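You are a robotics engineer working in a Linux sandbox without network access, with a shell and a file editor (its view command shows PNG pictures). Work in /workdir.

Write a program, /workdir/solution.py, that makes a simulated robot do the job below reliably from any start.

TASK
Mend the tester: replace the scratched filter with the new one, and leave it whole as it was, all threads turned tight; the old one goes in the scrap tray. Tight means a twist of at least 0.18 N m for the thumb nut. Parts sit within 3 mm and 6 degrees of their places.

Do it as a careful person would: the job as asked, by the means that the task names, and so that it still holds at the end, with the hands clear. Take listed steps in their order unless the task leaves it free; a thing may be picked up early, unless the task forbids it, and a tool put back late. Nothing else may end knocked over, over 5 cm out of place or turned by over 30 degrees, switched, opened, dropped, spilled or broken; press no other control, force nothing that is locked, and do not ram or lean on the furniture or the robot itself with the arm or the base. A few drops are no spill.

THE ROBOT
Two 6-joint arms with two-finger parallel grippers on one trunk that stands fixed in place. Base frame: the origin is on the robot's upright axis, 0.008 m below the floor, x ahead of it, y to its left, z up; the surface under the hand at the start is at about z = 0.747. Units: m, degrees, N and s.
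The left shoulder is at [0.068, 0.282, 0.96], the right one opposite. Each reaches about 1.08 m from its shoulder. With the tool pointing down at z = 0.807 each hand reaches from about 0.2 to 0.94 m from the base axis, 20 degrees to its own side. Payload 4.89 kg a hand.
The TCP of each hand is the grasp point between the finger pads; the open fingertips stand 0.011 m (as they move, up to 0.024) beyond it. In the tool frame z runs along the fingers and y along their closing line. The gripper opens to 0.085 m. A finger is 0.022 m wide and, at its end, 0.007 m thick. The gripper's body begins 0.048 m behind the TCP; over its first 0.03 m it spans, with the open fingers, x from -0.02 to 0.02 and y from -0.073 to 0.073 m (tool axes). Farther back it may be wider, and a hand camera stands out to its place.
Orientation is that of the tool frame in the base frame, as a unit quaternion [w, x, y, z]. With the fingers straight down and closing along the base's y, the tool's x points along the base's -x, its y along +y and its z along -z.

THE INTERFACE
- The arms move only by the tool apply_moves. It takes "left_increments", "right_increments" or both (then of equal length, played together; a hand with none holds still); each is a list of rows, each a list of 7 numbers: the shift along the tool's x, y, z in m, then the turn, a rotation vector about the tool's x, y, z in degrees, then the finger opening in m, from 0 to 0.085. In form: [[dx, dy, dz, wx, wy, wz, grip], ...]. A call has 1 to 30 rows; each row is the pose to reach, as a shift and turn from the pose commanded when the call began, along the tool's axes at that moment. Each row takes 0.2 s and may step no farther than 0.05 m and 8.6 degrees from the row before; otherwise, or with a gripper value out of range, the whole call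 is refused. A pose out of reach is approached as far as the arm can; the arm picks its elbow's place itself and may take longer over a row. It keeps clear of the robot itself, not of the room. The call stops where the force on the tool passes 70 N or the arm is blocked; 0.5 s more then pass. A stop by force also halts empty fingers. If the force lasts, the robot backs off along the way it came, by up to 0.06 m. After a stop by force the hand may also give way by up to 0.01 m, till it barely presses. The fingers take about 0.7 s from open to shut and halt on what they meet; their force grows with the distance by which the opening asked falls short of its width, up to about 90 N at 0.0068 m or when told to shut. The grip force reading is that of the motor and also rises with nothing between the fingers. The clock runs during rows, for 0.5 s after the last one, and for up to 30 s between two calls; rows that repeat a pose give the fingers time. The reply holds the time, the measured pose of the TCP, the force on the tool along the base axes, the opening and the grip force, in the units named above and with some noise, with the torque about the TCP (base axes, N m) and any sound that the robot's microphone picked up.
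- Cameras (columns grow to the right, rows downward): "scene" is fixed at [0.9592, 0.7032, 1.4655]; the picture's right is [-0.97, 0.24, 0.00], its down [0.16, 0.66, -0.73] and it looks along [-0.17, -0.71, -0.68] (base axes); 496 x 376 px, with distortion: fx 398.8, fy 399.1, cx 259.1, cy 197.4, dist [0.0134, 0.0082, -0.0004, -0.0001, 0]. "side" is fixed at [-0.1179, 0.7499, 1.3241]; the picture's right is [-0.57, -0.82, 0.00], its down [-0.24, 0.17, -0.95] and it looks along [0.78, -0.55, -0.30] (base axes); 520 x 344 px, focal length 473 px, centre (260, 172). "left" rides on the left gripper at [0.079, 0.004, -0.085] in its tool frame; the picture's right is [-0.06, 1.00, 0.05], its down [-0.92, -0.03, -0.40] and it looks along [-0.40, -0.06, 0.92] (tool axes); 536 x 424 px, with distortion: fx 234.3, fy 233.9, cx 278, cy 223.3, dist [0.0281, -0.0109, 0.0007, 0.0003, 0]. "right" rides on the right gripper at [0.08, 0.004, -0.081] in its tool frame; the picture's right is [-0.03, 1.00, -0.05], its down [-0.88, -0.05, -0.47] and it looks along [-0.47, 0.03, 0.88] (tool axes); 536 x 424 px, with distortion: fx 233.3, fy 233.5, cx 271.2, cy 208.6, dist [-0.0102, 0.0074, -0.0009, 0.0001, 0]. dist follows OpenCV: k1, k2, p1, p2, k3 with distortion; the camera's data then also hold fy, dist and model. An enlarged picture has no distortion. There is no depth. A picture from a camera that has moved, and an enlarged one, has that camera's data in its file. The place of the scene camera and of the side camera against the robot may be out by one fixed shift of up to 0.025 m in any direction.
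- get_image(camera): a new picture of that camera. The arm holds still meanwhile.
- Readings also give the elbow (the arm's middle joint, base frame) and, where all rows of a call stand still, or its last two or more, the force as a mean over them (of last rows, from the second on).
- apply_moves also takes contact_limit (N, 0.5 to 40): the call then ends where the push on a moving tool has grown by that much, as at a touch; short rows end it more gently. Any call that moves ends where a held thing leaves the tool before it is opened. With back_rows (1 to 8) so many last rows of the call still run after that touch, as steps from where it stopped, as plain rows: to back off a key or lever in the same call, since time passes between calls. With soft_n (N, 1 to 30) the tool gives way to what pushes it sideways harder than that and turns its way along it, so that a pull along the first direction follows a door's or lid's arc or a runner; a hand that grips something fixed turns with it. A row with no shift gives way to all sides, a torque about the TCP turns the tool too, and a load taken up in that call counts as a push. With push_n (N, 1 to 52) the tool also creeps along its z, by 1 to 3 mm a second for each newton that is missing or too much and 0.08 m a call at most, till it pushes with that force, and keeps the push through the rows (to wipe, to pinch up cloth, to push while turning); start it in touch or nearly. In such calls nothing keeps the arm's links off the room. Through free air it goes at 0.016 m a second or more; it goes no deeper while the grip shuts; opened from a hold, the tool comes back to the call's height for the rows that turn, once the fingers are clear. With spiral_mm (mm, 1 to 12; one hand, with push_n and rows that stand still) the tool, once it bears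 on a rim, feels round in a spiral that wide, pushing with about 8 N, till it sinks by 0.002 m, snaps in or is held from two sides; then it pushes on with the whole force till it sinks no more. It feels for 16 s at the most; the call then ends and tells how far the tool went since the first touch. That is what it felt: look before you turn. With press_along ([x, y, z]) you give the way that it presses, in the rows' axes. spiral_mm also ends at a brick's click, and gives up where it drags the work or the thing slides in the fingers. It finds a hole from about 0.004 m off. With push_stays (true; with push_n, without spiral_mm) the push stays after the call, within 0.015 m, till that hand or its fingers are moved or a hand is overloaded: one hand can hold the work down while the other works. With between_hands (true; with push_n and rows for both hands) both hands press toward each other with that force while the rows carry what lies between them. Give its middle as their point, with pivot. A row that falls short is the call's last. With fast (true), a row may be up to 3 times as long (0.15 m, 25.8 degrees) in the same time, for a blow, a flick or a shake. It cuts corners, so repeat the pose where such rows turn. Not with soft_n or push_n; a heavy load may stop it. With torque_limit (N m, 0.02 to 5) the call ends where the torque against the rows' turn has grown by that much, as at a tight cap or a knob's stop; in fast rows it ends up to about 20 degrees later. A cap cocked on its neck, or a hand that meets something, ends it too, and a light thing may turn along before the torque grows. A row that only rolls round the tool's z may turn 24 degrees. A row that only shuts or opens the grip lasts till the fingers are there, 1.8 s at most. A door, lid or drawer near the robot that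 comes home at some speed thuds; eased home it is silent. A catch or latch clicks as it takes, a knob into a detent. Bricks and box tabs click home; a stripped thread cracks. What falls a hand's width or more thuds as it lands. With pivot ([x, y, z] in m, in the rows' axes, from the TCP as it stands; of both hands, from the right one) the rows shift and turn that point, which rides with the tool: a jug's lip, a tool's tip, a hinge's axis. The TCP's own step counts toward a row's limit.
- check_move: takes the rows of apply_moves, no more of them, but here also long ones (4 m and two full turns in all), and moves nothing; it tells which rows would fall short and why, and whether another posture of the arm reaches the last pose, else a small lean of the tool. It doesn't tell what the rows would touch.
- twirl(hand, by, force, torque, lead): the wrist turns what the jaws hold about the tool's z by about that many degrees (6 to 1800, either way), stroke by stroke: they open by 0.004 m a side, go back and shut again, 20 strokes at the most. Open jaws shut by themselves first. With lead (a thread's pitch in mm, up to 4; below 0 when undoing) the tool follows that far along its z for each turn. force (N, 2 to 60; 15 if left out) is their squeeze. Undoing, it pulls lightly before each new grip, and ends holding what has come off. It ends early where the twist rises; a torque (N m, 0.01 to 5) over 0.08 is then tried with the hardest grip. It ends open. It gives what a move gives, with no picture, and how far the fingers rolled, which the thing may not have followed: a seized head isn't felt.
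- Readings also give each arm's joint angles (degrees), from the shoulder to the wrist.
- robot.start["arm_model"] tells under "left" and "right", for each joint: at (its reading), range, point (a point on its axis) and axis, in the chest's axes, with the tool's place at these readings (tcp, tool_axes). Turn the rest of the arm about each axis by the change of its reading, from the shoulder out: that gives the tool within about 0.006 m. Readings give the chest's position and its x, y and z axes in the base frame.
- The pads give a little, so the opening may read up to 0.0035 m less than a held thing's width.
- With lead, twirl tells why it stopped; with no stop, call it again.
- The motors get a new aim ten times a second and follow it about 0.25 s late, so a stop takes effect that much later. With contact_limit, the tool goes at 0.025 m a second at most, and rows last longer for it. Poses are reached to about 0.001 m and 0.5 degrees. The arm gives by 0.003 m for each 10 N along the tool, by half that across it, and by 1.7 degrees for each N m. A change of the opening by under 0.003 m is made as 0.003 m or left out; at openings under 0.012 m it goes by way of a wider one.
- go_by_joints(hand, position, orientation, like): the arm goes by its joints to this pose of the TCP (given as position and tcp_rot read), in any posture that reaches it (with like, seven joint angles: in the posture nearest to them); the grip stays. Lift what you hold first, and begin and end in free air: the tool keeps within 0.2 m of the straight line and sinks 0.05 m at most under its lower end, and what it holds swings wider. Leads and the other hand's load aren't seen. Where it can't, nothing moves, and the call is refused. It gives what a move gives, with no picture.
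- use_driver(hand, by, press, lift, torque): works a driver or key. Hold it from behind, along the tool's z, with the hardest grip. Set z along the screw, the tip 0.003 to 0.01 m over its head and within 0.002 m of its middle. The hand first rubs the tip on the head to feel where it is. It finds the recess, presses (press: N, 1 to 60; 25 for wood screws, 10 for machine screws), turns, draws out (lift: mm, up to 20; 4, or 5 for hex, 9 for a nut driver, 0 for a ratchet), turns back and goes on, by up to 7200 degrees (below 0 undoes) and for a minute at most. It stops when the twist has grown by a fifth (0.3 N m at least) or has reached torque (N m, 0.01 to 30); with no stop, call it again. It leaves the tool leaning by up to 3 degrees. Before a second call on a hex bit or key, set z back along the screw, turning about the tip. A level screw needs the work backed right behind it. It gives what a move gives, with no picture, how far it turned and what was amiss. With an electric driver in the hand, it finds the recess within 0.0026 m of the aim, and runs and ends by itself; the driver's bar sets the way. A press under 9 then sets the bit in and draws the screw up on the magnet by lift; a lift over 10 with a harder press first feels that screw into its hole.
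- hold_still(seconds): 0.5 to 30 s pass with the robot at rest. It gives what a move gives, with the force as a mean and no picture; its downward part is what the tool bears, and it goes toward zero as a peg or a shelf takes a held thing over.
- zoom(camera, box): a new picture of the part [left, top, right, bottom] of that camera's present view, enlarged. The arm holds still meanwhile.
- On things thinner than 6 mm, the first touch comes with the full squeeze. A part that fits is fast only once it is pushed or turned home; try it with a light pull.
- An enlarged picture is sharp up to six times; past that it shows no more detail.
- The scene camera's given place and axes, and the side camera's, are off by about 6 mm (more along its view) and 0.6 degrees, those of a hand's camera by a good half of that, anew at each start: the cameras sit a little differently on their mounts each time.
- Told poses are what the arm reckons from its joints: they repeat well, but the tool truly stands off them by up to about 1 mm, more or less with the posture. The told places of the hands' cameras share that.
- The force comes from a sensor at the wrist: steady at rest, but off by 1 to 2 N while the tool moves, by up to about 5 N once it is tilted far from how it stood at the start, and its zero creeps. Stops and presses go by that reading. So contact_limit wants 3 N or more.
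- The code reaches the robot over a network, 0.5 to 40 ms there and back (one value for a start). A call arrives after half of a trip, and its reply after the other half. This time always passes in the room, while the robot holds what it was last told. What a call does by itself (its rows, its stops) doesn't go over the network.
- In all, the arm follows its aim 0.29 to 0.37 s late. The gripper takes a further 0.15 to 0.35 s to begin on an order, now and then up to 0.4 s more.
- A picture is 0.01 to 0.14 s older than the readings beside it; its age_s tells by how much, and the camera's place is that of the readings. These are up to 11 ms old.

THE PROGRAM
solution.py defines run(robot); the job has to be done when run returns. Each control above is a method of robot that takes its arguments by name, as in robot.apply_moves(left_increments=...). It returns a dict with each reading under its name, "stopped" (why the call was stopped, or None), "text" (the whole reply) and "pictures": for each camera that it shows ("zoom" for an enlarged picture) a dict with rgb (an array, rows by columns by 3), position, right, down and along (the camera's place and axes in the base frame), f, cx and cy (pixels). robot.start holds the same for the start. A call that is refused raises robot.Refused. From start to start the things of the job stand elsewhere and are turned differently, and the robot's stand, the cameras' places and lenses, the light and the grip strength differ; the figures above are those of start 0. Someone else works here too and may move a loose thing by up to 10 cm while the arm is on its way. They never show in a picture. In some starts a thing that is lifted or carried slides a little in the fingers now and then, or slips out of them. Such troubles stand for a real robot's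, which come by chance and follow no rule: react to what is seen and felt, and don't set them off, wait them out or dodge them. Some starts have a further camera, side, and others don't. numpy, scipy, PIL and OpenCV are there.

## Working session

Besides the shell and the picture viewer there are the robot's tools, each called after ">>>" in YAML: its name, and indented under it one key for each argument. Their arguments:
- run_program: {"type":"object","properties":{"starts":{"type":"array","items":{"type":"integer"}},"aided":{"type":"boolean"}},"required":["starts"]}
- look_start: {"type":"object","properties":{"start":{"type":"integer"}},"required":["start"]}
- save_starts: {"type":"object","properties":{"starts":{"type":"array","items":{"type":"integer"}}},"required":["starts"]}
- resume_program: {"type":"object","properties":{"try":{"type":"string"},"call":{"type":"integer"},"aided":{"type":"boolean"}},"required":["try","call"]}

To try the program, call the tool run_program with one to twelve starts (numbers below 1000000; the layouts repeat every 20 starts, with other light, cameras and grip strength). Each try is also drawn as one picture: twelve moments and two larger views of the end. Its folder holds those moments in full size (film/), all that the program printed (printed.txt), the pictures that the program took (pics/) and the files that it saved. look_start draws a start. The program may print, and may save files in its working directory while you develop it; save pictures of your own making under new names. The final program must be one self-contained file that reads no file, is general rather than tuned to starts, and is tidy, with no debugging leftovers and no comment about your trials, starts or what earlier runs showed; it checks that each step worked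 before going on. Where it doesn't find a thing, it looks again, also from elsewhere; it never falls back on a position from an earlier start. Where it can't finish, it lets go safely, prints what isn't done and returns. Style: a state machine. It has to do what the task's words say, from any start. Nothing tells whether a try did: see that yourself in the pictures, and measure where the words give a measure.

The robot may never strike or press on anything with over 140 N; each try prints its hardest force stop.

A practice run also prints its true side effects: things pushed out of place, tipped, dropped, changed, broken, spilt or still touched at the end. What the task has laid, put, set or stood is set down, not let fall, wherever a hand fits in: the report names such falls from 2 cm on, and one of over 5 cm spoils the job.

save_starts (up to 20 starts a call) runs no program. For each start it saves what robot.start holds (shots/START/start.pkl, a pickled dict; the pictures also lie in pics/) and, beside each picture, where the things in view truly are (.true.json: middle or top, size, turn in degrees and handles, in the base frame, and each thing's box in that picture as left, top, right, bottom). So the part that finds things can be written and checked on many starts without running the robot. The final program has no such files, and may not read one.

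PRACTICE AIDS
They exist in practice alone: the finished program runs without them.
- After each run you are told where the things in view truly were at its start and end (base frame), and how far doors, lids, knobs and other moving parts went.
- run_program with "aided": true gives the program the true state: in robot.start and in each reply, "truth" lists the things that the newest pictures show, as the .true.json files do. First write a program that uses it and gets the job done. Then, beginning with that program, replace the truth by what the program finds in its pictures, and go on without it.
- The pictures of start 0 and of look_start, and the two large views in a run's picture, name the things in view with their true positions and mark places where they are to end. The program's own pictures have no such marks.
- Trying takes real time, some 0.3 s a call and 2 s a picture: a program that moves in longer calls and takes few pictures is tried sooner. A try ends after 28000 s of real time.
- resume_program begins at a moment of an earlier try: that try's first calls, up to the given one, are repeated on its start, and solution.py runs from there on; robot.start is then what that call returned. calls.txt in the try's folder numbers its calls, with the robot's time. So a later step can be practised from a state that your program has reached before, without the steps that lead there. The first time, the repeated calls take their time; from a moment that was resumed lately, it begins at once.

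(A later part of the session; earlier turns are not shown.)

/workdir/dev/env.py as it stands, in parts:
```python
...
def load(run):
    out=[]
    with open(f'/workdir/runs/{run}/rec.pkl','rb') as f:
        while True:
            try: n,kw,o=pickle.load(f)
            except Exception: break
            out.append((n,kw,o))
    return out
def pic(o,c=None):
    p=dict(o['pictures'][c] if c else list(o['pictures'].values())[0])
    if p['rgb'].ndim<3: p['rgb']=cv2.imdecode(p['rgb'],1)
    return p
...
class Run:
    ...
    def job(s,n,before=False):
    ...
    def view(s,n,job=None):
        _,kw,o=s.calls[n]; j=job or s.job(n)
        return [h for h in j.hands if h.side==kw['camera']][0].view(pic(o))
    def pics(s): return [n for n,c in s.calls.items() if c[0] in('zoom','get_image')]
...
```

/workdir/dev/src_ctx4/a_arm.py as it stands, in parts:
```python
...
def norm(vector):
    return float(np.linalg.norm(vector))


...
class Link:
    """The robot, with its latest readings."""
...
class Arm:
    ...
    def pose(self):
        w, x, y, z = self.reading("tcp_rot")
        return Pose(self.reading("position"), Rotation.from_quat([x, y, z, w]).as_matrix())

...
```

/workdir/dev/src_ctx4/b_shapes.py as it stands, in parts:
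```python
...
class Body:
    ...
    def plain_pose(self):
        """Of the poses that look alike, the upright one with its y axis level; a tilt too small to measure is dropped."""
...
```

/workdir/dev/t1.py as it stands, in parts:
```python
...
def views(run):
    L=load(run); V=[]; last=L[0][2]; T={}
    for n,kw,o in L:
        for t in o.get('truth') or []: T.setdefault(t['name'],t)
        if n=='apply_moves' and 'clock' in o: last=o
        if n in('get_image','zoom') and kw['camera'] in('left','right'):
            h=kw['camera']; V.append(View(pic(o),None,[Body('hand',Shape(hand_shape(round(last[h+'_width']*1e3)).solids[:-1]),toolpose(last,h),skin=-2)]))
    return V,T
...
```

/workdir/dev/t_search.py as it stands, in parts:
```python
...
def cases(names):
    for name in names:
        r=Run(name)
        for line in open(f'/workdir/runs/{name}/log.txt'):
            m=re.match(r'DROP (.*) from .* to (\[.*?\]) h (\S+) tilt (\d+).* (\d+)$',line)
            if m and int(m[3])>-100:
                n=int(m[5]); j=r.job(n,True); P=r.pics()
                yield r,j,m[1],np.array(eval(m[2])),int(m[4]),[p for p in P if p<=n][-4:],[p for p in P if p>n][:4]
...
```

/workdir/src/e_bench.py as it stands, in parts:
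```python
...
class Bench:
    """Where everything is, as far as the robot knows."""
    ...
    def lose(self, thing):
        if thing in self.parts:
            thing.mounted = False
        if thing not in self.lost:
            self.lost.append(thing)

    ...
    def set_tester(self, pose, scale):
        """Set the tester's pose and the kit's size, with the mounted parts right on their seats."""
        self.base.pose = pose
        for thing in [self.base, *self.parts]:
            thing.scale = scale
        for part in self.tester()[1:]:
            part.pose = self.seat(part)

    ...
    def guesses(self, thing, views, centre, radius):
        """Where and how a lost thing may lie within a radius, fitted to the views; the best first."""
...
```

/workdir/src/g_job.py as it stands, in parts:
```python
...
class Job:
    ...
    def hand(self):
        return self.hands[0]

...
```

>>> run_program:
  starts: [16,17,18,19,24,30]
  aided: true

```text
start 16: the program ran to its end; ended at 811 s after 422 calls; force stops 0; side effects: none; picture: runs/018_start16/film.png
truly, at the start (base frame, m): tester base middle [0.735, -0.027, 0.81], turned -140.0 degrees; new filter middle [0.738, -0.235, 0.753], turned -51.0 degrees; stage plate middle [0.735, -0.027, 0.796], turned -140.0 degrees; eyepiece bridge middle [0.735, -0.027, 0.864], turned -140.0 degrees; spacer tube middle [0.78, 0.012, 0.827], turned -140.0 degrees; spacer tube middle [0.689, -0.065, 0.827], turned -140.0 degrees; thumb nut middle [0.78, 0.012, 0.87], turned 3.0 degrees; thumb nut middle [0.689, -0.065, 0.872], turned -110.0 degrees; scratched filter middle [0.735, -0.027, 0.785], turned -140.0 degrees; scrap top [0.633, -0.229, 0.751], turned 58.0 degrees; scrap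 tray middle [0.633, -0.229, 0.758], turned 58.0 degrees; work board middle [0.729, -0.069, 0.749], turned -106.0 degrees
truly, at the end (base frame, m): tester base middle [0.734, -0.027, 0.81], turned -140.0 degrees; new filter middle [0.734, -0.026, 0.785], turned -39.0 degrees; stage plate middle [0.735, -0.026, 0.796], turned 40.0 degrees; eyepiece bridge middle [0.742, 0.165, 0.767], turned -106.0 degrees; spacer tube middle [0.599, -0.122, 0.774], turned -154.0 degrees; spacer tube middle [0.596, -0.103, 0.756], turned 71.0 degrees; thumb nut middle [0.656, 0.048, 0.755], turned -18.0 degrees; thumb nut middle [0.771, -0.138, 0.755], turned 84.0 degrees; scratched filter middle [0.632, -0.23, 0.757], turned 148.0 degrees; scrap top [0.633, -0.229, 0.751], turned 58.0 degrees; teal cloth middle [0.589, -0.593, 0.76], its own corners [[0.595, -0.551, 0.741], [0.513, -0.539, 0.755], [0.578, -0.539, 0.79], [0.719, -0.632, 0.737]], 18% lying open; scrap tray middle [0.633, -0.229, 0.758], turned 58.0 degrees
carry: DROP
carry: DROP
approach: no hand can get at the spacer tube
approach: no hand can get at the spacer tube
approach: no hand can get at the spacer tube
approach: no hand can get at the spacer tube
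approach: no hand can get at the spacer tube
approach: no hand can get at the spacer tube
approach: no hand can get at the spacer tube
Not done: the spacer tube was not fitted.
Not done: the spacer tube was not fitted.
Not done: the eyepiece bridge was not fitted.
Not done: the thumb nut was not fitted.
Not done: the thumb nut was not fitted.

start 17: the program ran to its end; ended at 443 s after 215 calls; force stops 0; side effects: none; picture: runs/018_start17/film.png
truly, at the start (base frame, m): tester base middle [0.781, 0.014, 0.807], turned -60.0 degrees; new filter middle [0.755, -0.116, 0.753], turned 28.0 degrees; stage plate middle [0.781, 0.014, 0.793], turned -60.0 degrees; eyepiece bridge middle [0.781, 0.014, 0.858], turned -60.0 degrees; spacer tube middle [0.753, 0.062, 0.822], turned -60.0 degrees; spacer tube middle [0.809, -0.035, 0.822], turned -60.0 degrees; thumb nut middle [0.753, 0.062, 0.864], turned -9.0 degrees; thumb nut middle [0.809, -0.035, 0.864], turned 128.0 degrees; scratched filter middle [0.781, 0.014, 0.783], turned -60.0 degrees; scrap top [0.735, -0.276, 0.751], turned 60.0 degrees; scrap tray middle [0.735, -0.276, 0.758], turned 60.0 degrees; teal cloth middle [0.633, -0.555, 0.76], its own corners [[0.634, -0.511, 0.742], [0.551, -0.508, 0.755], [0.616, -0.502, 0.79], [0.765, -0.58, 0.738]], 18% lying open; work board middle [0.765, -0.014, 0.749], turned -100.0 degrees
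truly, at the end (base frame, m): tester base middle [0.781, 0.014, 0.807], turned -60.0 degrees; new filter middle [0.755, -0.116, 0.753], turned 28.0 degrees; stage plate middle [0.781, 0.013, 0.793], turned -60.0 degrees; eyepiece bridge middle [0.874, 0.058, 0.764], turned -82.0 degrees; spacer tube middle [0.753, 0.062, 0.822], turned -59.0 degrees; spacer tube middle [0.809, -0.035, 0.822], turned -60.0 degrees; thumb nut middle [0.653, -0.098, 0.754], turned 15.0 degrees; thumb nut middle [0.882, 0.059, 0.755], turned -58.0 degrees; scratched filter middle [0.781, 0.014, 0.783], turned -60.0 degrees; scrap top [0.735, -0.276, 0.751], turned 60.0 degrees; teal cloth middle [0.633, -0.555, 0.76], its own corners [[0.634, -0.511, 0.742], [0.551, -0.508, 0.755], [0.616, -0.502, 0.79], [0.765, -0.58, 0.738]], 18% lying open
carry: DROP
carry: DROP
approach: no hand can get at the eyepiece bridge
approach: no hand can get at the eyepiece bridge
approach: no hand can get at the eyepiece bridge
approach: no hand can get at the eyepiece bridge
approach: no hand can get at the eyepiece bridge
approach: no hand can get at the eyepiece bridge
approach: no hand can get at the eyepiece bridge
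Not done: the eyepiece bridge was not taken off and set aside.
Not done: the spacer tube was not taken off and set aside.
Not done: the spacer tube was not taken off and set aside.
Not done: the stage plate was not taken off and set aside.
Not done: the scratched filter was not put in the scrap tray.
Not done: the new filter was not fitted.
Not done: the stage plate was not fitted.
Not done: the spacer tube was not fitted.
Not done: the spacer tube was not fitted.
Not done: the eyepiece bridge was not fitted.
Not done: the thumb nut was not fitted.
Not done: the thumb nut was not fitted.

start 18: the program ran to its end; ended at 883 s after 270 calls; force stops 0; side effects: none; picture: runs/018_start18/film.png
truly, at the start (base frame, m): tester base middle [0.763, 0.101, 0.815], turned -75.0 degrees; new filter middle [0.777, -0.029, 0.76], turned 59.0 degrees; stage plate middle [0.763, 0.101, 0.8], turned -75.0 degrees; eyepiece bridge middle [0.763, 0.101, 0.866], turned -75.0 degrees; spacer tube middle [0.748, 0.156, 0.83], turned -75.0 degrees; spacer tube middle [0.778, 0.046, 0.83], turned -75.0 degrees; thumb nut middle [0.748, 0.156, 0.871], turned -75.0 degrees; thumb nut middle [0.778, 0.046, 0.872], turned -133.0 degrees; scratched filter middle [0.763, 0.101, 0.79], turned -75.0 degrees; scrap top [0.873, -0.129, 0.758], turned 115.0 degrees; teal cloth middle [0.835, -0.392, 0.767], its own corners [[0.822, -0.351, 0.748], [0.743, -0.377, 0.762], [0.801, -0.348, 0.797], [0.969, -0.37, 0.744]], 18% lying open; scrap tray middle [0.873, -0.129, 0.764], turned 115.0 degrees; work board middle [0.784, 0.081, 0.755], turned -79.0 degrees
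truly, at the end (base frame, m): tester base middle [0.763, 0.101, 0.815], turned -74.0 degrees; new filter middle [0.777, -0.029, 0.76], turned 59.0 degrees; stage plate middle [0.763, 0.101, 0.801], turned -74.0 degrees; eyepiece bridge middle [0.768, 0.122, 0.857], turned -66.0 degrees; spacer tube middle [0.747, 0.156, 0.83], turned -75.0 degrees; spacer tube middle [0.778, 0.046, 0.83], turned -74.0 degrees; thumb nut middle [0.857, 0.159, 0.761], turned 178.0 degrees; thumb nut middle [0.688, 0.061, 0.761], turned -73.0 degrees; scratched filter middle [0.763, 0.101, 0.79], turned -74.0 degrees; scrap top [0.873, -0.13, 0.758], turned 115.0 degrees
carry: DROP
search: the eyepiece bridge was not found
search: the eyepiece bridge was not found
Not done: the eyepiece bridge was not taken off and set aside.
Not done: the spacer tube was not taken off and set aside.
Not done: the spacer tube was not taken off and set aside.
Not done: the stage plate was not taken off and set aside.
Not done: the scratched filter was not put in the scrap tray.
Not done: the new filter was not fitted.
Not done: the stage plate was not fitted.
Not done: the spacer tube was not fitted.
Not done: the spacer tube was not fitted.
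Not done: the eyepiece bridge was not fitted.
Not done: the thumb nut was not fitted.
Not done: the thumb nut was not fitted.

start 19: the program ran to its end; ended at 1453 s after 752 calls; force stops 0; side effects: none; picture: runs/018_start19/film.png
truly, at the start (base frame, m): tester base middle [0.82, 0.138, 0.817], turned -68.0 degrees; new filter middle [0.833, -0.099, 0.759], turned -102.0 degrees; stage plate middle [0.82, 0.138, 0.802], turned -68.0 degrees; eyepiece bridge middle [0.82, 0.138, 0.871], turned -68.0 degrees; spacer tube middle [0.797, 0.194, 0.833], turned -68.0 degrees; spacer tube middle [0.843, 0.083, 0.833], turned -68.0 degrees; thumb nut middle [0.797, 0.194, 0.876], turned -68.0 degrees; thumb nut middle [0.843, 0.083, 0.876], turned -68.0 degrees; scratched filter middle [0.82, 0.138, 0.791], turned -68.0 degrees; scrap top [0.804, -0.219, 0.757], turned -123.0 degrees; scrap tray middle [0.804, -0.219, 0.764], turned -123.0 degrees; yellow t-shirt middle [0.741, 0.553, 0.774], its own corners (two of the hem, then the upper outer ends) [[0.728, 0.631, 0.744], [0.744, 0.561, 0.743], [0.649, 0.494, 0.743], [0.812, 0.616, 0.743]], the middle of its top edge [0.728, 0.467, 0.747], 21% lying open; work board middle [0.78, 0.057, 0.755], turned -85.0 degrees
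truly, at the end (base frame, m): tester base middle [0.82, 0.138, 0.817], turned -68.0 degrees; new filter middle [0.819, 0.138, 0.791], turned -102.0 degrees; stage plate middle [0.819, 0.138, 0.802], turned -68.0 degrees; eyepiece bridge middle [0.82, 0.138, 0.871], turned 112.0 degrees; spacer tube middle [0.797, 0.193, 0.833], turned -68.0 degrees; spacer tube middle [0.843, 0.083, 0.833], turned -60.0 degrees; thumb nut middle [0.797, 0.193, 0.876], turned -1.0 degrees; thumb nut middle [0.842, 0.083, 0.876], turned 95.0 degrees; scratched filter middle [0.8, -0.214, 0.763], turned 131.0 degrees; scrap top [0.804, -0.219, 0.757], turned -123.0 degrees
carry: DROP
carry: DROP
carry: DROP
carry: DROP
carry: DROP

start 24: the program ran to its end; ended at 942 s after 501 calls; force stops 0; side effects: none; picture: runs/018_start24/film.png
truly, at the start (base frame, m): tester base middle [0.733, 0.089, 0.805], turned -92.0 degrees; new filter middle [0.694, -0.062, 0.749], turned -136.0 degrees; stage plate middle [0.733, 0.089, 0.79], turned -92.0 degrees; eyepiece bridge middle [0.733, 0.089, 0.857], turned -92.0 degrees; spacer tube middle [0.736, 0.147, 0.821], turned -92.0 degrees; spacer tube middle [0.731, 0.031, 0.821], turned -92.0 degrees; thumb nut middle [0.736, 0.147, 0.862], turned -92.0 degrees; thumb nut middle [0.731, 0.031, 0.862], turned -92.0 degrees; scratched filter middle [0.733, 0.089, 0.78], turned -92.0 degrees; scrap top [0.749, -0.195, 0.747], turned -101.0 degrees; yellow t-shirt middle [0.683, 0.567, 0.764], its own corners (two of the hem, then the upper outer ends) [[0.68, 0.646, 0.734], [0.687, 0.574, 0.734], [0.585, 0.518, 0.733], [0.761, 0.621, 0.733]], the middle of its top edge [0.66, 0.483, 0.737], 21% lying open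; scrap tray middle [0.749, -0.195, 0.754], turned -101.0 degrees; work board middle [0.688, 0.017, 0.744], turned -84.0 degrees
truly, at the end (base frame, m): tester base middle [0.733, 0.089, 0.805], turned -93.0 degrees; new filter middle [0.733, 0.088, 0.78], turned -114.0 degrees; stage plate middle [0.733, 0.089, 0.79], turned -93.0 degrees; eyepiece bridge middle [0.613, 0.234, 0.762], turned -84.0 degrees; spacer tube middle [0.666, 0.135, 0.752], turned -8.0 degrees; spacer tube middle [0.73, 0.031, 0.821], turned -104.0 degrees; thumb nut middle [0.636, 0.103, 0.75], turned -37.0 degrees; thumb nut middle [0.577, 0.109, 0.75], turned -66.0 degrees; scratched filter middle [0.748, -0.195, 0.753], turned -115.0 degrees; scrap top [0.749, -0.195, 0.747], turned -101.0 degrees; teal cloth middle [0.662, -0.51, 0.756], its own corners [[0.658, -0.467, 0.737], [0.575, -0.476, 0.751], [0.638, -0.46, 0.786], [0.797, -0.516, 0.733]], 18% lying open
carry: DROP
carry: DROP
set_down: the stage plate slipped out
carry: DROP
approach: no hand can get at the spacer tube
approach: no hand can get at the spacer tube
approach: no hand can get at the spacer tube
approach: no hand can get at the spacer tube
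approach: no hand can get at the spacer tube
approach: no hand can get at the spacer tube
approach: no hand can get at the spacer tube
Not done: the spacer tube was not fitted.
Not done: the eyepiece bridge was not fitted.
Not done: the thumb nut was not fitted.
Not done: the thumb nut was not fitted.

start 30: the program ran to its end; ended at 662 s after 347 calls; force stops 0; side effects: none; picture: runs/018_start30/film.png
truly, at the start (base frame, m): tester base middle [0.82, -0.011, 0.806], turned -105.0 degrees; new filter middle [0.783, -0.187, 0.75], turned -109.0 degrees; stage plate middle [0.82, -0.011, 0.792], turned -105.0 degrees; eyepiece bridge middle [0.82, -0.011, 0.858], turned -105.0 degrees; spacer tube middle [0.835, 0.045, 0.822], turned -105.0 degrees; spacer tube middle [0.805, -0.068, 0.822], turned -105.0 degrees; thumb nut middle [0.835, 0.045, 0.864], turned 131.0 degrees; thumb nut middle [0.805, -0.068, 0.864], turned 127.0 degrees; scratched filter middle [0.82, -0.011, 0.781], turned -105.0 degrees; scrap top [0.736, -0.282, 0.748], turned 127.0 degrees; scrap tray middle [0.736, -0.282, 0.755], turned 127.0 degrees
truly, at the end (base frame, m): tester base middle [0.819, -0.012, 0.806], turned -105.0 degrees; new filter middle [0.783, -0.187, 0.75], turned -109.0 degrees; stage plate middle [0.876, 0.186, 0.758], turned 77.0 degrees; eyepiece bridge middle [0.781, 0.209, 0.763], turned -103.0 degrees; spacer tube middle [0.64, -0.152, 0.771], turned -103.0 degrees; spacer tube middle [0.677, 0.002, 0.771], turned -88.0 degrees; thumb nut middle [0.699, -0.11, 0.751], turned 128.0 degrees; thumb nut middle [0.745, 0.08, 0.751], turned 168.0 degrees; scratched filter middle [0.753, -0.284, 0.754], turned -155.0 degrees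; scrap top [0.736, -0.282, 0.748], turned 127.0 degrees
carry: DROP
carry: DROP
approach: no hand can get at the scratched filter
approach: no hand can get at the scratched filter
approach: no hand can get at the scratched filter
approach: no hand can get at the scratched filter
approach: no hand can get at the scratched filter
approach: no hand can get at the scratched filter
approach: no hand can get at the scratched filter
Not done: the scratched filter was not put in the scrap tray.
Not done: the new filter was not fitted.
Not done: the stage plate was not fitted.
Not done: the spacer tube was not fitted.
Not done: the spacer tube was not fitted.
Not done: the eyepiece bridge was not fitted.
Not done: the thumb nut was not fitted.
Not done: the thumb nut was not fitted.
```

```bash
cd /workdir; for s in 16 17 18 19 24 30; do echo "== $s"; grep -E "^(DROPPED|guess|seat|TROUBLE)|^STATE (SEARCH)" runs/018_start$s/log.txt | uniq | cut -c1-230; tail -1 runs/018_start$s/log.txt; done; cat dev/show.py
```

```text
== 16
DROPPED stage plate [0.7533 0.003  0.8972]
TROUBLE DROP
STATE SEARCH stage plate @232
guess [ 0.734 -0.026  0.795] 0.52 [ 0.734 -0.026  0.795] 0 0.6 0.83 0.85 [([0.734, -0.027, 0.796], -140.0, 0)]
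DROPPED spacer tube [ 0.6891 -0.0643  0.8854]
TROUBLE DROP
STATE SEARCH spacer tube @384
seat 0.06 0.7 1.0
guess [ 0.596 -0.102  0.755] 0.38 [ 0.595 -0.102  0.755] 90 0.5 0.9 1.0 [([0.599, -0.122, 0.774], -154.0, 0), ([0.596, -0.103, 0.756], 71.0, 90)]
TROUBLE no hand can get at the spacer tube
real time 1180 cpu 68
== 17
DROPPED thumb nut [ 0.7863 -0.009   0.9018]
TROUBLE DROP
STATE SEARCH thumb nut @134
guess [ 0.795 -0.019  0.862] 0.84 [ 0.795 -0.019  0.861] 1 0.82 0.98 1.0 [([0.653, -0.098, 0.754], 15.0, 0), ([0.795, -0.019, 0.863], -67.0, 0)]
DROPPED eyepiece bridge [0.7726 0.0737 0.8956]
TROUBLE DROP
STATE SEARCH eyepiece bridge @185
guess [0.875 0.058 0.762] 0.59 [0.874 0.059 0.762] 17 0.63 0.93 1.0 [([0.874, 0.058, 0.764], -82.0, 17)]
TROUBLE no hand can get at the eyepiece bridge
real time 724 cpu 69
== 18
DROPPED eyepiece bridge [0.7236 0.2049 0.9019]
TROUBLE DROP
STATE SEARCH eyepiece bridge @163
TROUBLE the eyepiece bridge was not found
STATE SEARCH eyepiece bridge @215
TROUBLE the eyepiece bridge was not found
real time 1547 cpu 488
== 19
STATE SEARCH thumb nut @17
guess [ 0.828 -0.09   0.764] 0.37 [ 0.832 -0.098  0.759] 0 0.75 0.96 1.0 [([0.833, -0.099, 0.759], -102.0, 0)]
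DROPPED thumb nut [0.7094 0.1436 0.8723]
TROUBLE DROP
STATE SEARCH thumb nut @92
guess [0.709 0.145 0.761] 0.7 [0.709 0.145 0.761] 2 0.78 0.87 1.0 [([0.709, 0.144, 0.761], -47.0, 0), ([0.843, 0.083, 0.876], -67.0, 0)]
DROPPED thumb nut [0.7473 0.0538 0.825 ]
TROUBLE DROP
STATE SEARCH thumb nut @183
guess [0.747 0.053 0.761] 0.74 [0.747 0.054 0.761] 2 0.74 0.87 1.0 [([0.71, 0.143, 0.761], -68.0, 0), ([0.747, 0.053, 0.761], -1.0, 0)]
DROPPED eyepiece bridge [0.7103 0.2721 0.9036]
TROUBLE DROP
STATE SEARCH eyepiece bridge @234
guess [0.725 0.235 0.774] 0.55 [0.725 0.235 0.773] 0 0.59 0.9 1.0 [([0.726, 0.235, 0.773], -124.0, 0)]
DROPPED new filter [ 0.8108 -0.0801  0.9036]
TROUBLE DROP
STATE SEARCH new filter @431
guess [ 0.814 -0.09   0.76 ] 0.8 [ 0.814 -0.09   0.76 ] 0 0.76 0.95 1.0 [([0.814, -0.091, 0.759], -100.0, 0)]
DROPPED spacer tube [0.688  0.1544 0.8852]
TROUBLE DROP
STATE SEARCH spacer tube @515
guess [0.656 0.168 0.781] 0.69 [0.656 0.168 0.781] 1 0.66 0.85 1.0 [([0.783, -0.012, 0.78], -85.0, 0), ([0.656, 0.168, 0.78], -55.0, 0)]
real time 2292 cpu 127
== 24
DROPPED spacer tube [ 0.6086 -0.0969  0.8277]
TROUBLE DROP
STATE SEARCH spacer tube @212
guess [ 0.608 -0.096  0.769] 0.76 [ 0.608 -0.096  0.769] 0 0.78 0.91 1.0 [([0.643, 0.012, 0.769], -99.0, 0), ([0.608, -0.096, 0.769], -114.0, 0)]
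DROPPED stage plate [0.7072 0.2608 0.8825]
TROUBLE DROP
STATE SEARCH stage plate @262
guess [0.706 0.261 0.756] 0.74 [0.706 0.261 0.756] 0 0.74 0.99 0.98 [([0.705, 0.261, 0.756], -86.0, 0)]
TROUBLE the stage plate slipped out
STATE SEARCH stage plate @296
guess [0.708 0.262 0.756] 0.73 [0.708 0.262 0.756] 0 0.76 1.0 0.98 [([0.708, 0.262, 0.756], 96.0, 0)]
DROPPED spacer tube [0.7356 0.1472 0.8776]
TROUBLE DROP
STATE SEARCH spacer tube @463
seat 0.06 0.7 1.0
guess [0.666 0.135 0.751] 0.65 [0.666 0.135 0.751] 90 0.75 0.95 1.0 [([0.666, 0.135, 0.752], -8.0, 90), ([0.73, 0.031, 0.821], -104.0, 0)]
TROUBLE no hand can get at the spacer tube
real time 1373 cpu 98
== 30
DROPPED stage plate [0.8755 0.1855 0.8833]
TROUBLE DROP
STATE SEARCH stage plate @234
guess [0.87  0.179 0.756] 0.8 [0.87  0.179 0.756] 0 0.83 1.0 1.0 [([0.87, 0.179, 0.758], -105.0, 0)]
DROPPED scratched filter [ 0.7349 -0.2832  0.7826]
TROUBLE DROP
STATE SEARCH scratched filter @316
guess [ 0.753 -0.285  0.753] 0.65 [ 0.753 -0.285  0.754] 0 0.84 0.55 1.0 [([0.753, -0.284, 0.754], -155.0, 0)]
TROUBLE no hand can get at the scratched filter
real time 1031 cpu 64
exec(open('/workdir/dev/env.py').read())
ims=[];nc=3;k=1;over=True
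for a in sys.argv[1:]:
    if 'start' in a: r=Run(a)
    elif a[0]=='c': nc=int(a[1:])
    elif a[0]=='k': k=float(a[1:])
    elif a=='raw': over=False
    elif a=='over': over=True
    else: ims.append(r.show(int(a.rstrip('b')),k,over,a.endswith('b')))
mont(ims,min(nc,len(ims)))
```

```bash
cd /workdir && for s in 16 17 18 24 30; do echo $s $(grep -E "#[0-9]+ (zoom|get_image)" runs/018_start$s/log.txt | awk '{print $1}' | tail -9 | tr -d '#' | xargs); done; grep -A12 "STATE SEARCH eyepiece bridge @163" runs/018_start18/log.txt | grep -E "zoom|get_image"; grep -B32 -A6 "stage plate slipped" runs/018_start24/log.txt | cut -c1-200
```

```text
16 392 394 396 398 400 402 404 406 408
17 174 187 189 191 193 195 197 199 201
18 249 251 253 255 257 260 262 264 266
24 471 473 475 477 479 481 483 485 487
30 284 319 321 323 325 327 329 331 333
   #165 zoom left [115, 50, 396, 273]
   #167 zoom left [64, 134, 276, 301]
   #169 zoom left [231, 140, 436, 302]
   #171 zoom left [113, 49, 395, 272]
   #173 get_image left
   #175 zoom left [0, 24, 406, 346]
track scrap tray [0. 0. 0.] 0.0 0.0 0.0
track thumb nut [0. 0. 0.] 0.0 0.0 0.0
track thumb nut [0. 0. 0.] 0.0 0.0 0.0
track eyepiece bridge [ 0.3 -0.8  0. ] 0.81 0.84 0.85
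track spacer tube [0. 0. 0.] 0.0 0.0 0.0
track spacer tube [0. 0. 0.] 0.0 0.0 0.0
track new filter [0. 0. 0.] 0.0 0.0 0.0
STATE GRASP stage plate @280 err [ 0.8  0.1 -0.2] tilt 0
   #281 t=540.0 l n=1 [0.0 0.0 0.0|0 0 0|62.0] 705.7 260.7 813.5 F 0.08 0.43 -0.15 Tz 0.03 w 61.9 0.1 j 96
   #282 t=541.3 l n=3 [-0.0 -0.0 29.0|0 0 -0|62.0] 705.3 260.9 784.4 F 0.4 0.1 0.0 Tz 0.0 w 61.9 0.0 j 96
   #283 t=542.9 l n=5 [-0.0 -0.1 16.8|-0 -0 -0|62.0] cont=4.800000000000001 705.2 261.3 767.5 F 0.2 0.4 -0.4 Tz 0.0 w 61.9 0.0 j 96
   #284 t=544.1 l n=3 [0.0 0.0 0.0|0 0 0|62.0] 705.2 261.3 767.7 F 0.14 0.52 -0.3 Tz 0.0 w 61.9 0.1 j 96
   #285 t=545.3 l n=1 [0.0 0.0 0.0|0 0 0|48.5] 705.2 261.2 767.8 F -0.01 0.53 0.03 Tz 0.01 w 54.0 19.8 j 97
STATE LIFT stage plate @285
   #286 t=547.5 l n=8 [0.0 -0.0 -30.0|0 -0 0|48.5] cont=6.0 705.4 261.3 797.8 F 0.4 0.0 -1.8 Tz -0.01 w 54.0 20.0 j 97
STATE CARRY stage plate @286
   #287 t=548.6 l n=2 [-0.1 0.1 -20.2|0 0 -0|48.5] 705.4 261.1 818.1 F 0.0 -0.2 -1.4 Tz -0.01 w 54.0 19.9 j 97
   #288 t=554.3 l n=25 [0.3 -2.1 0.1|-0 0 179|48.5] 707.0 260.8 818.2 F 0.1 -0.1 -1.6 Tz -0.01 w 54.0 19.4 j -82
   #289 t=555.5 l n=3 [0.1 0.2 10.1|-0 -0 0|48.5] 707.9 261.7 807.5 F 0.44 0.09 -1.2 Tz 0.01 w 54.0 20.3 j -82
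   #290 get_image left
track scrap tray [0. 0. 0.] 0.0 0.0 0.0
track thumb nut [0. 0. 0.] 0.0 0.0 0.0
track thumb nut [0. 0. 0.] 0.0 0.0 0.0
track eyepiece bridge [-0.  -0.2  0. ] 0.81 0.96 0.63
track spacer tube [0. 0. 0.] 0.0 0.0 0.0
track spacer tube [0. 0. 0.] 0.0 0.0 0.0
track new filter [0. 0. 0.] 0.0 0.0 0.0
   #291 zoom left [111, 87, 476, 376]
hold stage plate [ 0.1  0.1 -0.3] 0.1 0.8
STATE SET_DOWN stage plate @291 err [-0.1 -0.3 -0.2] tilt 0
   #292 t=556.8 l n=2 [-0.1 -0.1 9.7|-0 -0 0|48.5] 708.0 261.5 797.7 F 0.1 0.3 -1.1 Tz 0.01 w 54.0 19.8 j -82
   #293 t=558.1 l n=6 [-0.1 -0.1 21.9|-0 -0 -0|48.5] cont=4.800000000000001 707.7 260.8 781.7 F -0.4 0.1 1.7 Tz 0.01 w 48.7 0.0 j -82 stopped:row 5 ( the held thing left the tool; the commanded p
TROUBLE the stage plate slipped out
STATE RECOVER stage plate @293 err [-0.1 -0.3 39.8] tilt 0
   #294 t=559.3 l n=3 [0.0 0.0 0.0|0 0 0|48.5] 707.7 260.7 781.7 F -0.06 0.26 -0.02 Tz 0.02 w 48.7 0.1 j -82
   #295 t=560.5 l n=1 [0.0 0.0 0.0|0 0 0|62.0] 707.7 260.7 781.8 F 0.0 0.18 -0.26 Tz 0.01 w 61.5 0.1 j -82
   #296 t=566.0 l n=24 [0.0 -0.3 -113.2|-0 -0 0|62.0] cont=7.0 707.6 261.4 894.1 F 0.0 0.0 -0.5 Tz -0.01 w 61.5 0.0 j -82
STATE CHOOSE stage plate @296 err [-0.3 -1.3 14. ] tilt 0
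STATE SEARCH stage plate @296
```

```bash
cd /workdir && python dev/show.py c3 raw 018_start16 404 018_start17 197 199 018_start18 167 169 018_start24 483 018_start30 329 018_start19 248 018_start17 146
```

```text
(no output)
```

View /workdir/dev/a.png

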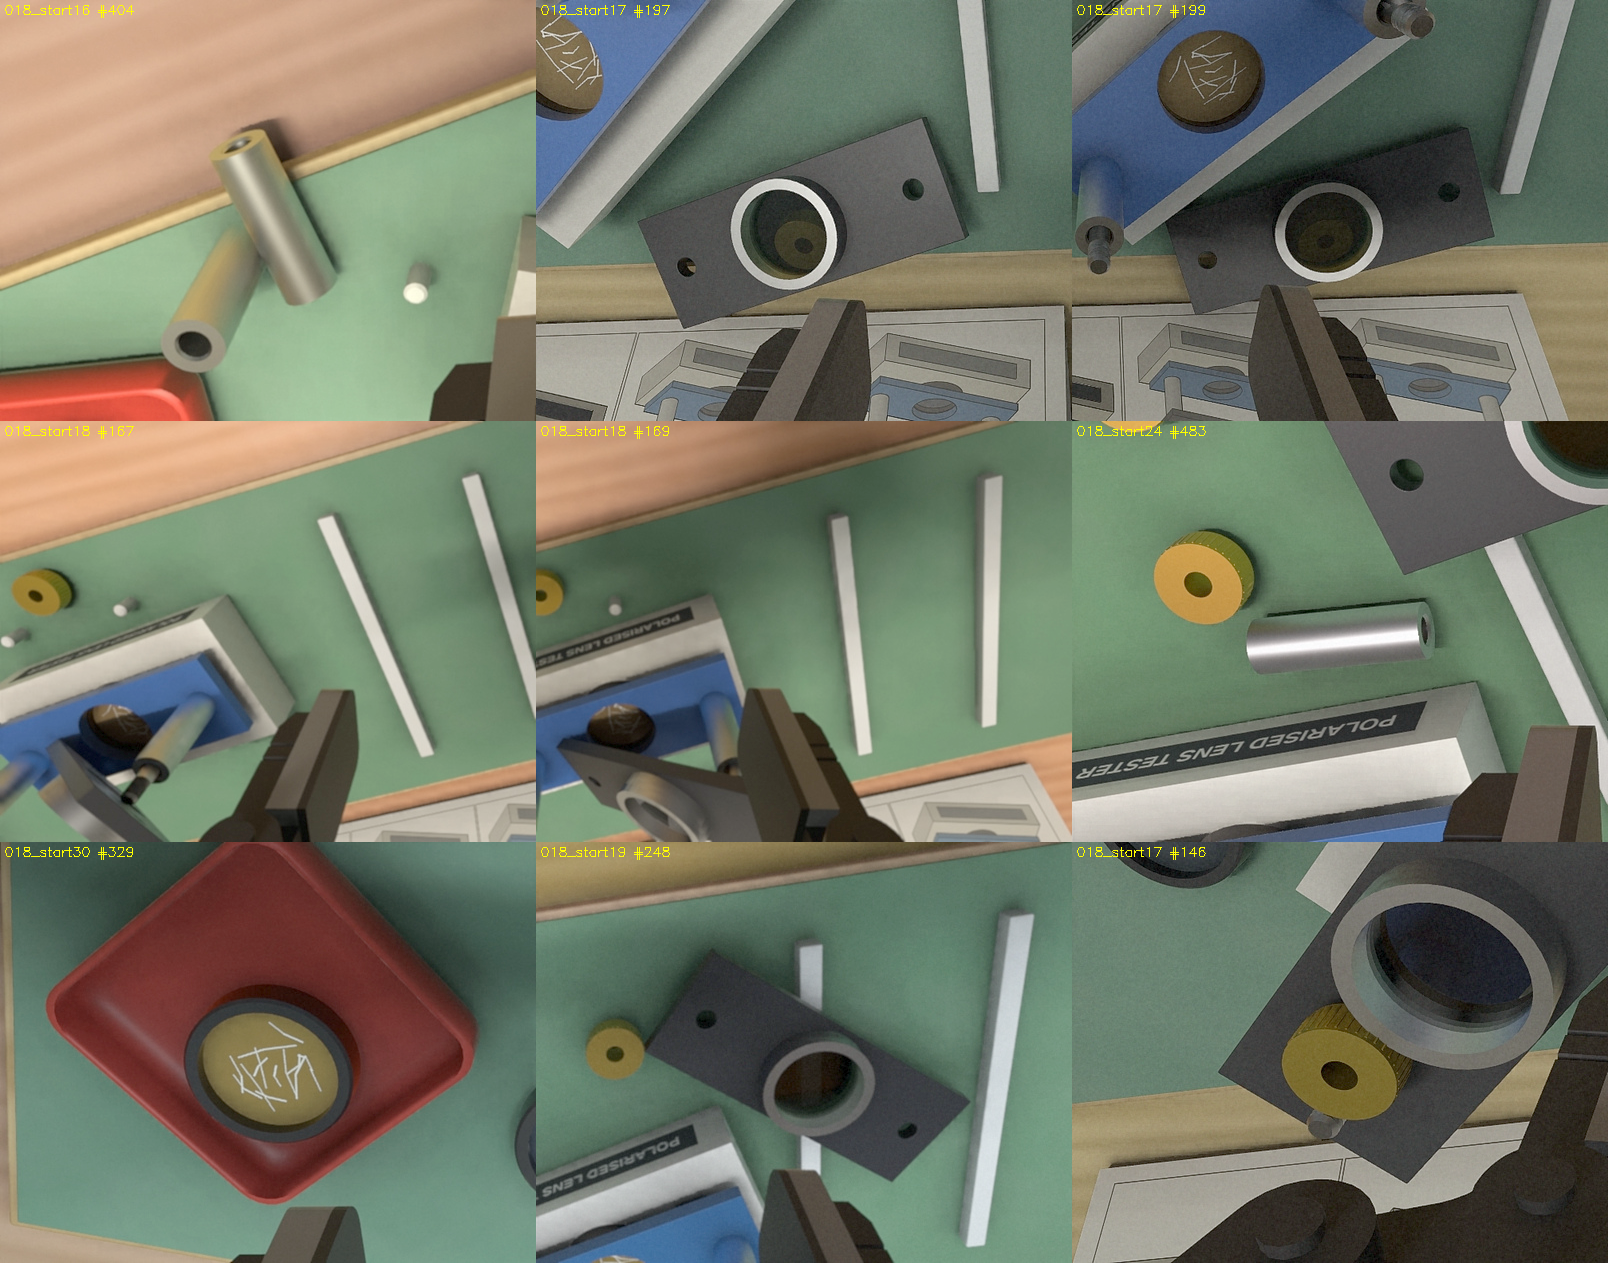

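```bash
cd /workdir && grep -h "^DROP " runs/011_*/log.txt | sed 's/from.*\] h/h/' | sort | cut -c1-140; cat dev/t_plan.py
```

```text
exec(open('/workdir/dev/env.py').read())
def note(*a): pass
class R: start=pickle.load(open('/workdir/shots/0/start.pkl','rb'))
for name in sys.argv[1:]:
    r=Run(name); r.S=[s for s in r.S if s[1]=='CHOOSE'][:1]; old=r.job(r.S[0][0]); ob=old.bench
    b=Bench(ob.board); b.set_tester(ob.base.pose,ob.base.scale); b.tray.pose=ob.tray.pose; b.new.pose=ob.new.pose; b.lost=[]
    if ob.lost: continue
    P=Planner(b); hands=old.hands; out=[]; t0=time.time()
    steps=[*((p,Goal.BENCH) for p in b.stack),(b.old,Goal.TRAY),*((p,Goal.SEAT) for p in [b.new,*reversed(b.stack)])]
    while steps and len(out)<25:
        p,g=steps[0]; pl=P.plan(hands,p,g)
        if pl.hand is not hands[0]: hands.reverse()
        tip=pl.hold.inverse()([0,0,fingertip(p.width)])[2]/p.mm
        out.append(f'{p.name.split()[-1][:3]}:{pl.hand.side[0]}{norm(pl.hand.posture(pl.pick)[1]):.0f}/{tip:.0f}'+('' if pl.goal is g else '*'))
        p.pose=pl.target; p.mounted=pl.goal is Goal.SEAT
        if pl.goal is g: steps.pop(0)
    print(name,*out,round(time.time()-t0))
```

```bash
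cd /workdir && grep -l "^DROP " runs/*/log.txt; grep -h "^DROP " runs/*/log.txt | sed 's/from.*\] h/h/' | sort | cut -c1-140
```

```text
runs/015_start0/log.txt
runs/015_start1/log.txt
runs/015_start10/log.txt
runs/015_start12/log.txt
runs/015_start14/log.txt
runs/015_start15/log.txt
runs/015_start5/log.txt
runs/015_start9/log.txt
DROP eyepiece bridge h 0 tilt 180 base [ -8. 173.  -0.] board [101. 187.  -0.] 168
DROP eyepiece bridge h 11 tilt 180 base [-124. -129.   11.] board [-146.  -89.   11.] 160
DROP eyepiece bridge h 17 tilt 4 base [-164.  -38.   17.] board [-123.  -39.   17.] 182
DROP eyepiece bridge h 17 tilt 5 base [-206.  -37.   17.] board [-144.  -20.   17.] 160
DROP eyepiece bridge h 19 tilt 0 base [-159.  -45.   19.] board [-180.  -67.   19.] 182
DROP eyepiece bridge h 20 tilt 0 base [-181.  -96.   20.] board [-207.  -44.   20.] 163
DROP eyepiece bridge h 22 tilt 0 base [-175.  -91.   22.] board [-221.  -51.   22.] 154
DROP eyepiece bridge h 5 tilt 8 base [ -36. -187.    5.] board [-101. -170.    5.] 170
DROP new filter h 42 tilt 0 base [-16. -22.  42.] board [82. -7. 42.] 319
DROP new filter h 6 tilt 0 base [16. 85.  6.] board [-42. 100.   6.] 330
DROP new filter h 6 tilt 0 base [181.  63.   6.] board [180.  40.   6.] 323
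DROP new filter h 7 tilt 0 base [184.  12.   7.] board [166.  45.   7.] 320
DROP scratched filter h 11 tilt 180 base [283. -22.  11.] board [264.   8.  11.] 292
DROP scratched filter h 5 tilt 0 base [119.  33.   5.] board [99.  1.  5.] 315
DROP scratched filter h 6 tilt 0 base [138.  16.   6.] board [128.   3.   6.] 295
DROP scratched filter h 6 tilt 180 base [179.  29.   6.] board [119.  39.   6.] 302
DROP scratched filter h 7 tilt 0 base [-185.  -65.    7.] board [-90. -39.   7.] 291
DROP scratched filter h 7 tilt 0 base [187.  57.   7.] board [165.  -2.   7.] 286
DROP spacer tube h -1 tilt 90 base [   1. -200.   -1.] board [  23. -218.   -1.] 242
DROP spacer tube h -1 tilt 90 base [ -69. -290.   -1.] board [ -57. -300.   -1.] 212
DROP spacer tube h -801 tilt 90 base [ 484. -184. -801.] board [ 458. -227. -801.] 212
DROP spacer tube h 10 tilt 90 base [  -1. -109.   10.] board [-64. -93.  10.] 200
DROP spacer tube h 10 tilt 90 base [  19. -107.   10.] board [ -39. -117.   10.] 214
DROP spacer tube h 10 tilt 90 base [  63. -103.   10.] board [ 42. -67.  10.] 190
DROP spacer tube h 10 tilt 90 base [ 60. -78.  10.] board [ -2. -64.  10.] 230
DROP spacer tube h 10 tilt 90 base [-75. -70.  10.] board [-120.  -57.   10.] 184
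DROP spacer tube h 10 tilt 90 base [85. 76. 10.] board [188.  83.  10.] 228
DROP spacer tube h 27 tilt 0 base [  21. -102.   27.] board [ 92. -29.  27.] 190
DROP spacer tube h 27 tilt 0 base [ 33. -81.  27.] board [99. -5. 27.] 220
DROP spacer tube h 27 tilt 0 base [-59. -96.  27.] board [-88. -69.  27.] 193
DROP spacer tube h 27 tilt 0 base [-66. -68.  27.] board [-88. -93.  27.] 242
DROP spacer tube h 28 tilt 0 base [17. 98. 28.] board [122. 110.  28.] 198
DROP spacer tube h 29 tilt 0 base [131. -82.  29.] board [110. -48.  29.] 220
DROP spacer tube h 4 tilt 77 base [  48. -158.    4.] board [   4. -151.    4.] 223
DROP stage plate h -6 tilt 0 base [  34. -177.   -6.] board [ -43. -188.   -6.] 244
DROP stage plate h 13 tilt 173 base [-114. -113.   13.] board [-178.  -94.   13.] 260
DROP stage plate h 13 tilt 179 base [-22. 125.  13.] board [ 85. 139.  13.] 258
DROP stage plate h 14 tilt 0 base [-170.   17.   14.] board [-189.   -5.   14.] 272
DROP stage plate h 22 tilt 138 base [-58. -66.  22.] board [-78. -28.  22.] 250
DROP stage plate h 24 tilt 8 base [-253.  -56.   24.] board [-213.  -48.   24.] 272
DROP stage plate h 37 tilt 3 base [-152.  -75.   37.] board [-174.  -29.   37.] 253
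DROP stage plate h 42 tilt 8 base [-70.   8.  42.] board [-22.  56.  42.] 250
DROP thumb nut h -2 tilt 180 base [ 253. -173.   -2.] board [ 277. -218.   -2.] 152
DROP thumb nut h -4 tilt 0 base [  72. -152.   -4.] board [  28. -151.   -4.] 71
DROP thumb nut h 129 tilt 90 base [ 49.  22. 129.] board [ 30.  -7. 129.] 152
DROP thumb nut h 130 tilt 150 base [ 35.  15. 130.] board [134.  26. 130.] 138
DROP thumb nut h 14 tilt 90 base [ 65. -54.  14.] board [ 20. -77.  14.] 65
DROP thumb nut h 14 tilt 90 base [149. -41.  14.] board [129.  -8.  14.] 68
DROP thumb nut h 4 tilt 90 base [ -91. -304.    4.] board [ -80. -312.    4.] 82
DROP thumb nut h 7 tilt 0 base [-58.  81.   7.] board [-74.  58.   7.] 78
DROP thumb nut h 8 tilt 0 base [  51. -136.    8.] board [130. -54.   8.] 130
DROP thumb nut h 8 tilt 0 base [ -4. -75.   8.] board [62. -8.  8.] 64
DROP thumb nut h 8 tilt 0 base [ 95. -39.   8.] board [ 74. -44.   8.] 133
DROP thumb nut h 8 tilt 0 base [110. -67.   8.] board [ 90. -33.   8.] 130
DROP thumb nut h 8 tilt 180 base [ 90. -60.   8.] board [ 28. -48.   8.] 140
DROP thumb nut h 8 tilt 180 base [-26. -59.   8.] board [-88. -43.   8.] 78
DROP thumb nut h 9 tilt 0 base [-34. -99.   9.] board [-88. -96.   9.] 124
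DROP thumb nut h 9 tilt 180 base [-187.   75.    9.] board [-83. 100.   9.] 71
```

```bash
cd /workdir && cat dev/t_search.py; grep -E "^STATE DROPPED|^DROP " runs/015_start10/log.txt | cut -c1-200 | head -6; python - <<'E'
exec(open('/workdir/dev/env.py').read())
r=Run('015_start10'); s=[s for s in r.S if s[1]=='DROPPED'][3]; r.S=[s]; j=r.job(s[0]); print(vars(j).keys(), vars(j.bench).keys(), vars(j.hands[0]).keys(), vars(j.bench.new).keys())
print(r.calls[s[0]+17][2]['truth'][0])
E
```

```text
exec(open('/workdir/dev/env.py').read())
import re
def note(*a): pass
def cases(names):
    for name in names:
        r=Run(name)
        for line in open(f'/workdir/runs/{name}/log.txt'):
            m=re.match(r'DROP (.*) from .* to (\[.*?\]) h (\S+) tilt (\d+).* (\d+)$',line)
            if m and int(m[3])>-100:
                n=int(m[5]); j=r.job(n,True); P=r.pics()
                yield r,j,m[1],np.array(eval(m[2])),int(m[4]),[p for p in P if p<=n][-4:],[p for p in P if p>n][:4]
def fmt(m,t): return f'{norm(m.body.middle-t)*1e3:.0f}mm/{m.body.pose.tilt:.0f}/{m.edges:.2f},{m.paint:.1f},{m.seen:.1f}'
if __name__=='__main__':
  found={}
  for r,j,name,t,tilt,W,Z in cases([a for a in sys.argv[1:] if 'start' in a]):
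    b=j.bench; part=j.part; t0=time.time()
    for i,p in enumerate(b.parts):
        if (r.name,i) in found and p in b.scrap: b.scrap.remove(p); p.pose=found[r.name,i]
    C=b.guesses(part,[r.view(n,j) for n in Z],t,0.02); found[r.name,b.parts.index(part)]=C[0].body.pose
    if name.split()[1] not in sys.argv: continue
    K=[b.board,*b.things(part)]
    G=b.guesses(part,[r.view(n,j).without(K) for n in W],part.middle,0.21)
    rank=[i for i,m in enumerate(G) if norm(m.body.middle-t)<0.015]
    t1=time.time(); C=b.guesses(part,[r.view(n,j).without(K) for n in Z],t,0.02)
    print(r.name[9:],W[0],name.split()[1],tilt,f'd{norm((t-part.middle)[:2])*100:.0f}','rank',rank[:1],*[fmt(G[i],t) for i in rank[:1]],'| false',*[fmt(m,t) for i,m in enumerate(G) if i not in rank][:1],'| close',fmt(C[0],t),f'{t1-t0:.0f}+{time.time()-t1:.0f}s',flush=True)
STATE DROPPED thumb nut @59
DROP thumb nut from [ 0.721 -0.084  0.906] to [0.744, -0.141, 0.757] h 14 tilt 90 base [149. -41.  14.] board [129.  -8.  14.] 68
STATE DROPPED thumb nut @121
DROP thumb nut from [ 0.717 -0.101  0.886] to [0.729, -0.098, 0.751] h 8 tilt 0 base [110. -67.   8.] board [ 90. -33.   8.] 130
STATE DROPPED eyepiece bridge @151
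DROP eyepiece bridge from [0.793 0.148 0.898] to [0.73, 0.137, 0.754] h 11 tilt 180 base [-124. -129.   11.] board [-146.  -89.   11.] 160Traceback (most recent call last):
  File "<stdin>", line 2, in <module>
  File "<string>", line 58, in job
    return cls.__new__(cls, value)
           ~~~~~~~~~~~^^^^^^^^^^^^
    raise ve_exc
ValueError: 1 is not a valid Goal
```

```bash
cd /workdir && cat > dev/mkcases.py <<'E'
exec(open('/workdir/dev/env.py').read())
import re
def note(*a): pass
class Any:
    def __init__(s,*a): pass
def oldjob(r,n):
    e=[x for x in r.S if x[0]<n][-1]
    class R: start=r.calls[n][2]
    link=Link(R)
    class U(pickle.Unpickler):
        def persistent_load(_,p): return link if p[0]=='link' else None if p[0]=='view' else Any if p[1] in('Goal','State','Job','Plan','Planner','Bench') else globals().get(p[1],Any)
    return U(io.BytesIO(e[2])).load()
out=[]
for name in sorted(os.path.basename(d) for d in glob.glob('/workdir/runs/015_*')):
    r=Run(name); found={}
    for line in open(f'/workdir/runs/{name}/log.txt'):
        m=re.match(r'DROP (.*) from .* to (\[.*?\]) h (\S+) tilt (\d+).* (\d+)$',line)
        if not m or int(m[3])<-100: continue
        n=int(m[5]); j=oldjob(r,n); ob=j.bench; P=r.pics(); t=np.array(eval(m[2]))
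        b=Bench(ob.board); b.set_tester(ob.base.pose,ob.base.scale); b.tray.pose=ob.tray.pose; b.lost=[]
        k=ob.parts.index(j.part)
        if 'new0' not in found: found['new0']=ob.new.pose
        for i,(p,o) in enumerate(zip(b.parts,ob.parts)):
            p.pose=found.get(i,o.pose); p.mounted=i>k and i<7
            if i<=k and i not in found: b.lose(p)
        part=b.parts[k]; views=[]
        for q in [p for p in P if p>n][:4]:
            _,kw,o=r.calls[q]; h=[h for h in j.hands if h.side==kw['camera']][0]; h.link.readings.update(o); views.append(h.view(pic(o)))
        g=b.guesses(part,views,t,0.02)[0]; found[k]=g.body.plain_pose()
        ok=norm(g.body.middle-t)<0.006
        print(name,n,part.name,m[4],round(g.body.pose.tilt),round(norm(g.body.middle-t)*1e3),round(g.edges,2),g.good,flush=True)
        T=lambda p:(p.p,p.R)
        out.append(dict(run=name,n=n,k=k,ok=ok,pose=T(found[k]),board=T(ob.board.pose),bs=ob.board.scale,base=T(ob.base.pose),scale=ob.base.scale,tray=T(ob.tray.pose),new=T(found['new0']),side=j.hands[0].side if not hasattr(j,'hand') else j.hand.side))
pickle.dump(out,open('/workdir/dev/cases.pkl','wb'))
E
python dev/mkcases.py
```

```text
015_start0 65 thumb nut 90 91 1 0.61 True
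015_start0 124 thumb nut 0 1 1 0.83 True
015_start0 154 eyepiece bridge 0 0 2 0.56 True
015_start0 184 spacer tube 90 90 2 0.68 True
015_start0 214 spacer tube 90 90 2 0.65 True
015_start0 244 stage plate 0 0 1 0.75 True
015_start0 286 scratched filter 0 0 1 0.94 True
015_start1 78 thumb nut 0 1 1 0.68 True
015_start1 152 thumb nut 90 90 1 0.78 True
015_start1 182 eyepiece bridge 0 0 1 0.73 True
015_start1 242 spacer tube 0 0 1 0.72 True
015_start1 272 stage plate 0 0 1 0.76 True
015_start1 315 scratched filter 0 1 1 0.89 True
015_start10 68 thumb nut 90 90 1 0.71 True
015_start10 130 thumb nut 0 0 1 0.88 True
015_start10 160 eyepiece bridge 180 180 2 0.78 True
015_start10 190 spacer tube 90 89 1 0.76 True
015_start10 220 spacer tube 0 0 1 0.83 True
015_start10 250 stage plate 138 33 4 0.3 False
015_start10 292 scratched filter 180 0 1 0.88 True
015_start10 320 new filter 0 0 1 0.86 True
015_start12 71 thumb nut 180 180 2 0.78 True
015_start12 138 thumb nut 150 6 8 0.44 True
015_start12 168 eyepiece bridge 180 180 1 0.9 True
015_start12 198 spacer tube 0 0 1 0.83 True
015_start12 228 spacer tube 90 90 1 0.81 True
015_start12 258 stage plate 179 1 1 0.69 True
015_start12 291 scratched filter 0 0 1 0.9 True
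015_start12 319 new filter 0 0 1 0.78 True
015_start14 64 thumb nut 0 1 1 0.81 True
015_start14 130 thumb nut 0 1 1 0.82 True
015_start14 160 eyepiece bridge 5 5 1 0.69 True
015_start14 190 spacer tube 0 0 1 0.73 True
015_start14 220 spacer tube 0 0 1 0.79 True
015_start14 250 stage plate 8 8 1 0.6 True
015_start15 78 thumb nut 180 179 2 0.7 True
015_start15 140 thumb nut 180 179 2 0.74 True
015_start15 170 eyepiece bridge 8 8 1 0.83 True
015_start15 200 spacer tube 90 90 1 0.76 True
015_start15 230 spacer tube 90 90 1 0.81 True
015_start15 260 stage plate 173 7 2 0.64 True
015_start15 302 scratched filter 180 0 1 0.89 True
015_start15 330 new filter 0 0 1 0.77 True
015_start5 82 thumb nut 90 90 1 0.76 True
015_start5 152 thumb nut 180 180 2 0.79 True
015_start5 182 eyepiece bridge 4 4 2 0.79 True
015_start5 212 spacer tube 90 90 1 0.68 True
015_start5 242 spacer tube 90 90 1 0.73 True
015_start5 272 stage plate 8 8 2 0.77 True
015_start9 71 thumb nut 0 0 1 0.9 True
015_start9 133 thumb nut 0 0 1 0.84 True
015_start9 163 eyepiece bridge 0 0 0 0.73 True
015_start9 193 spacer tube 0 0 0 0.83 True
015_start9 223 spacer tube 77 102 1 0.64 True
015_start9 253 stage plate 3 3 1 0.79 True
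015_start9 295 scratched filter 0 0 1 0.93 True
015_start9 323 new filter 0 0 1 0.87 True
```

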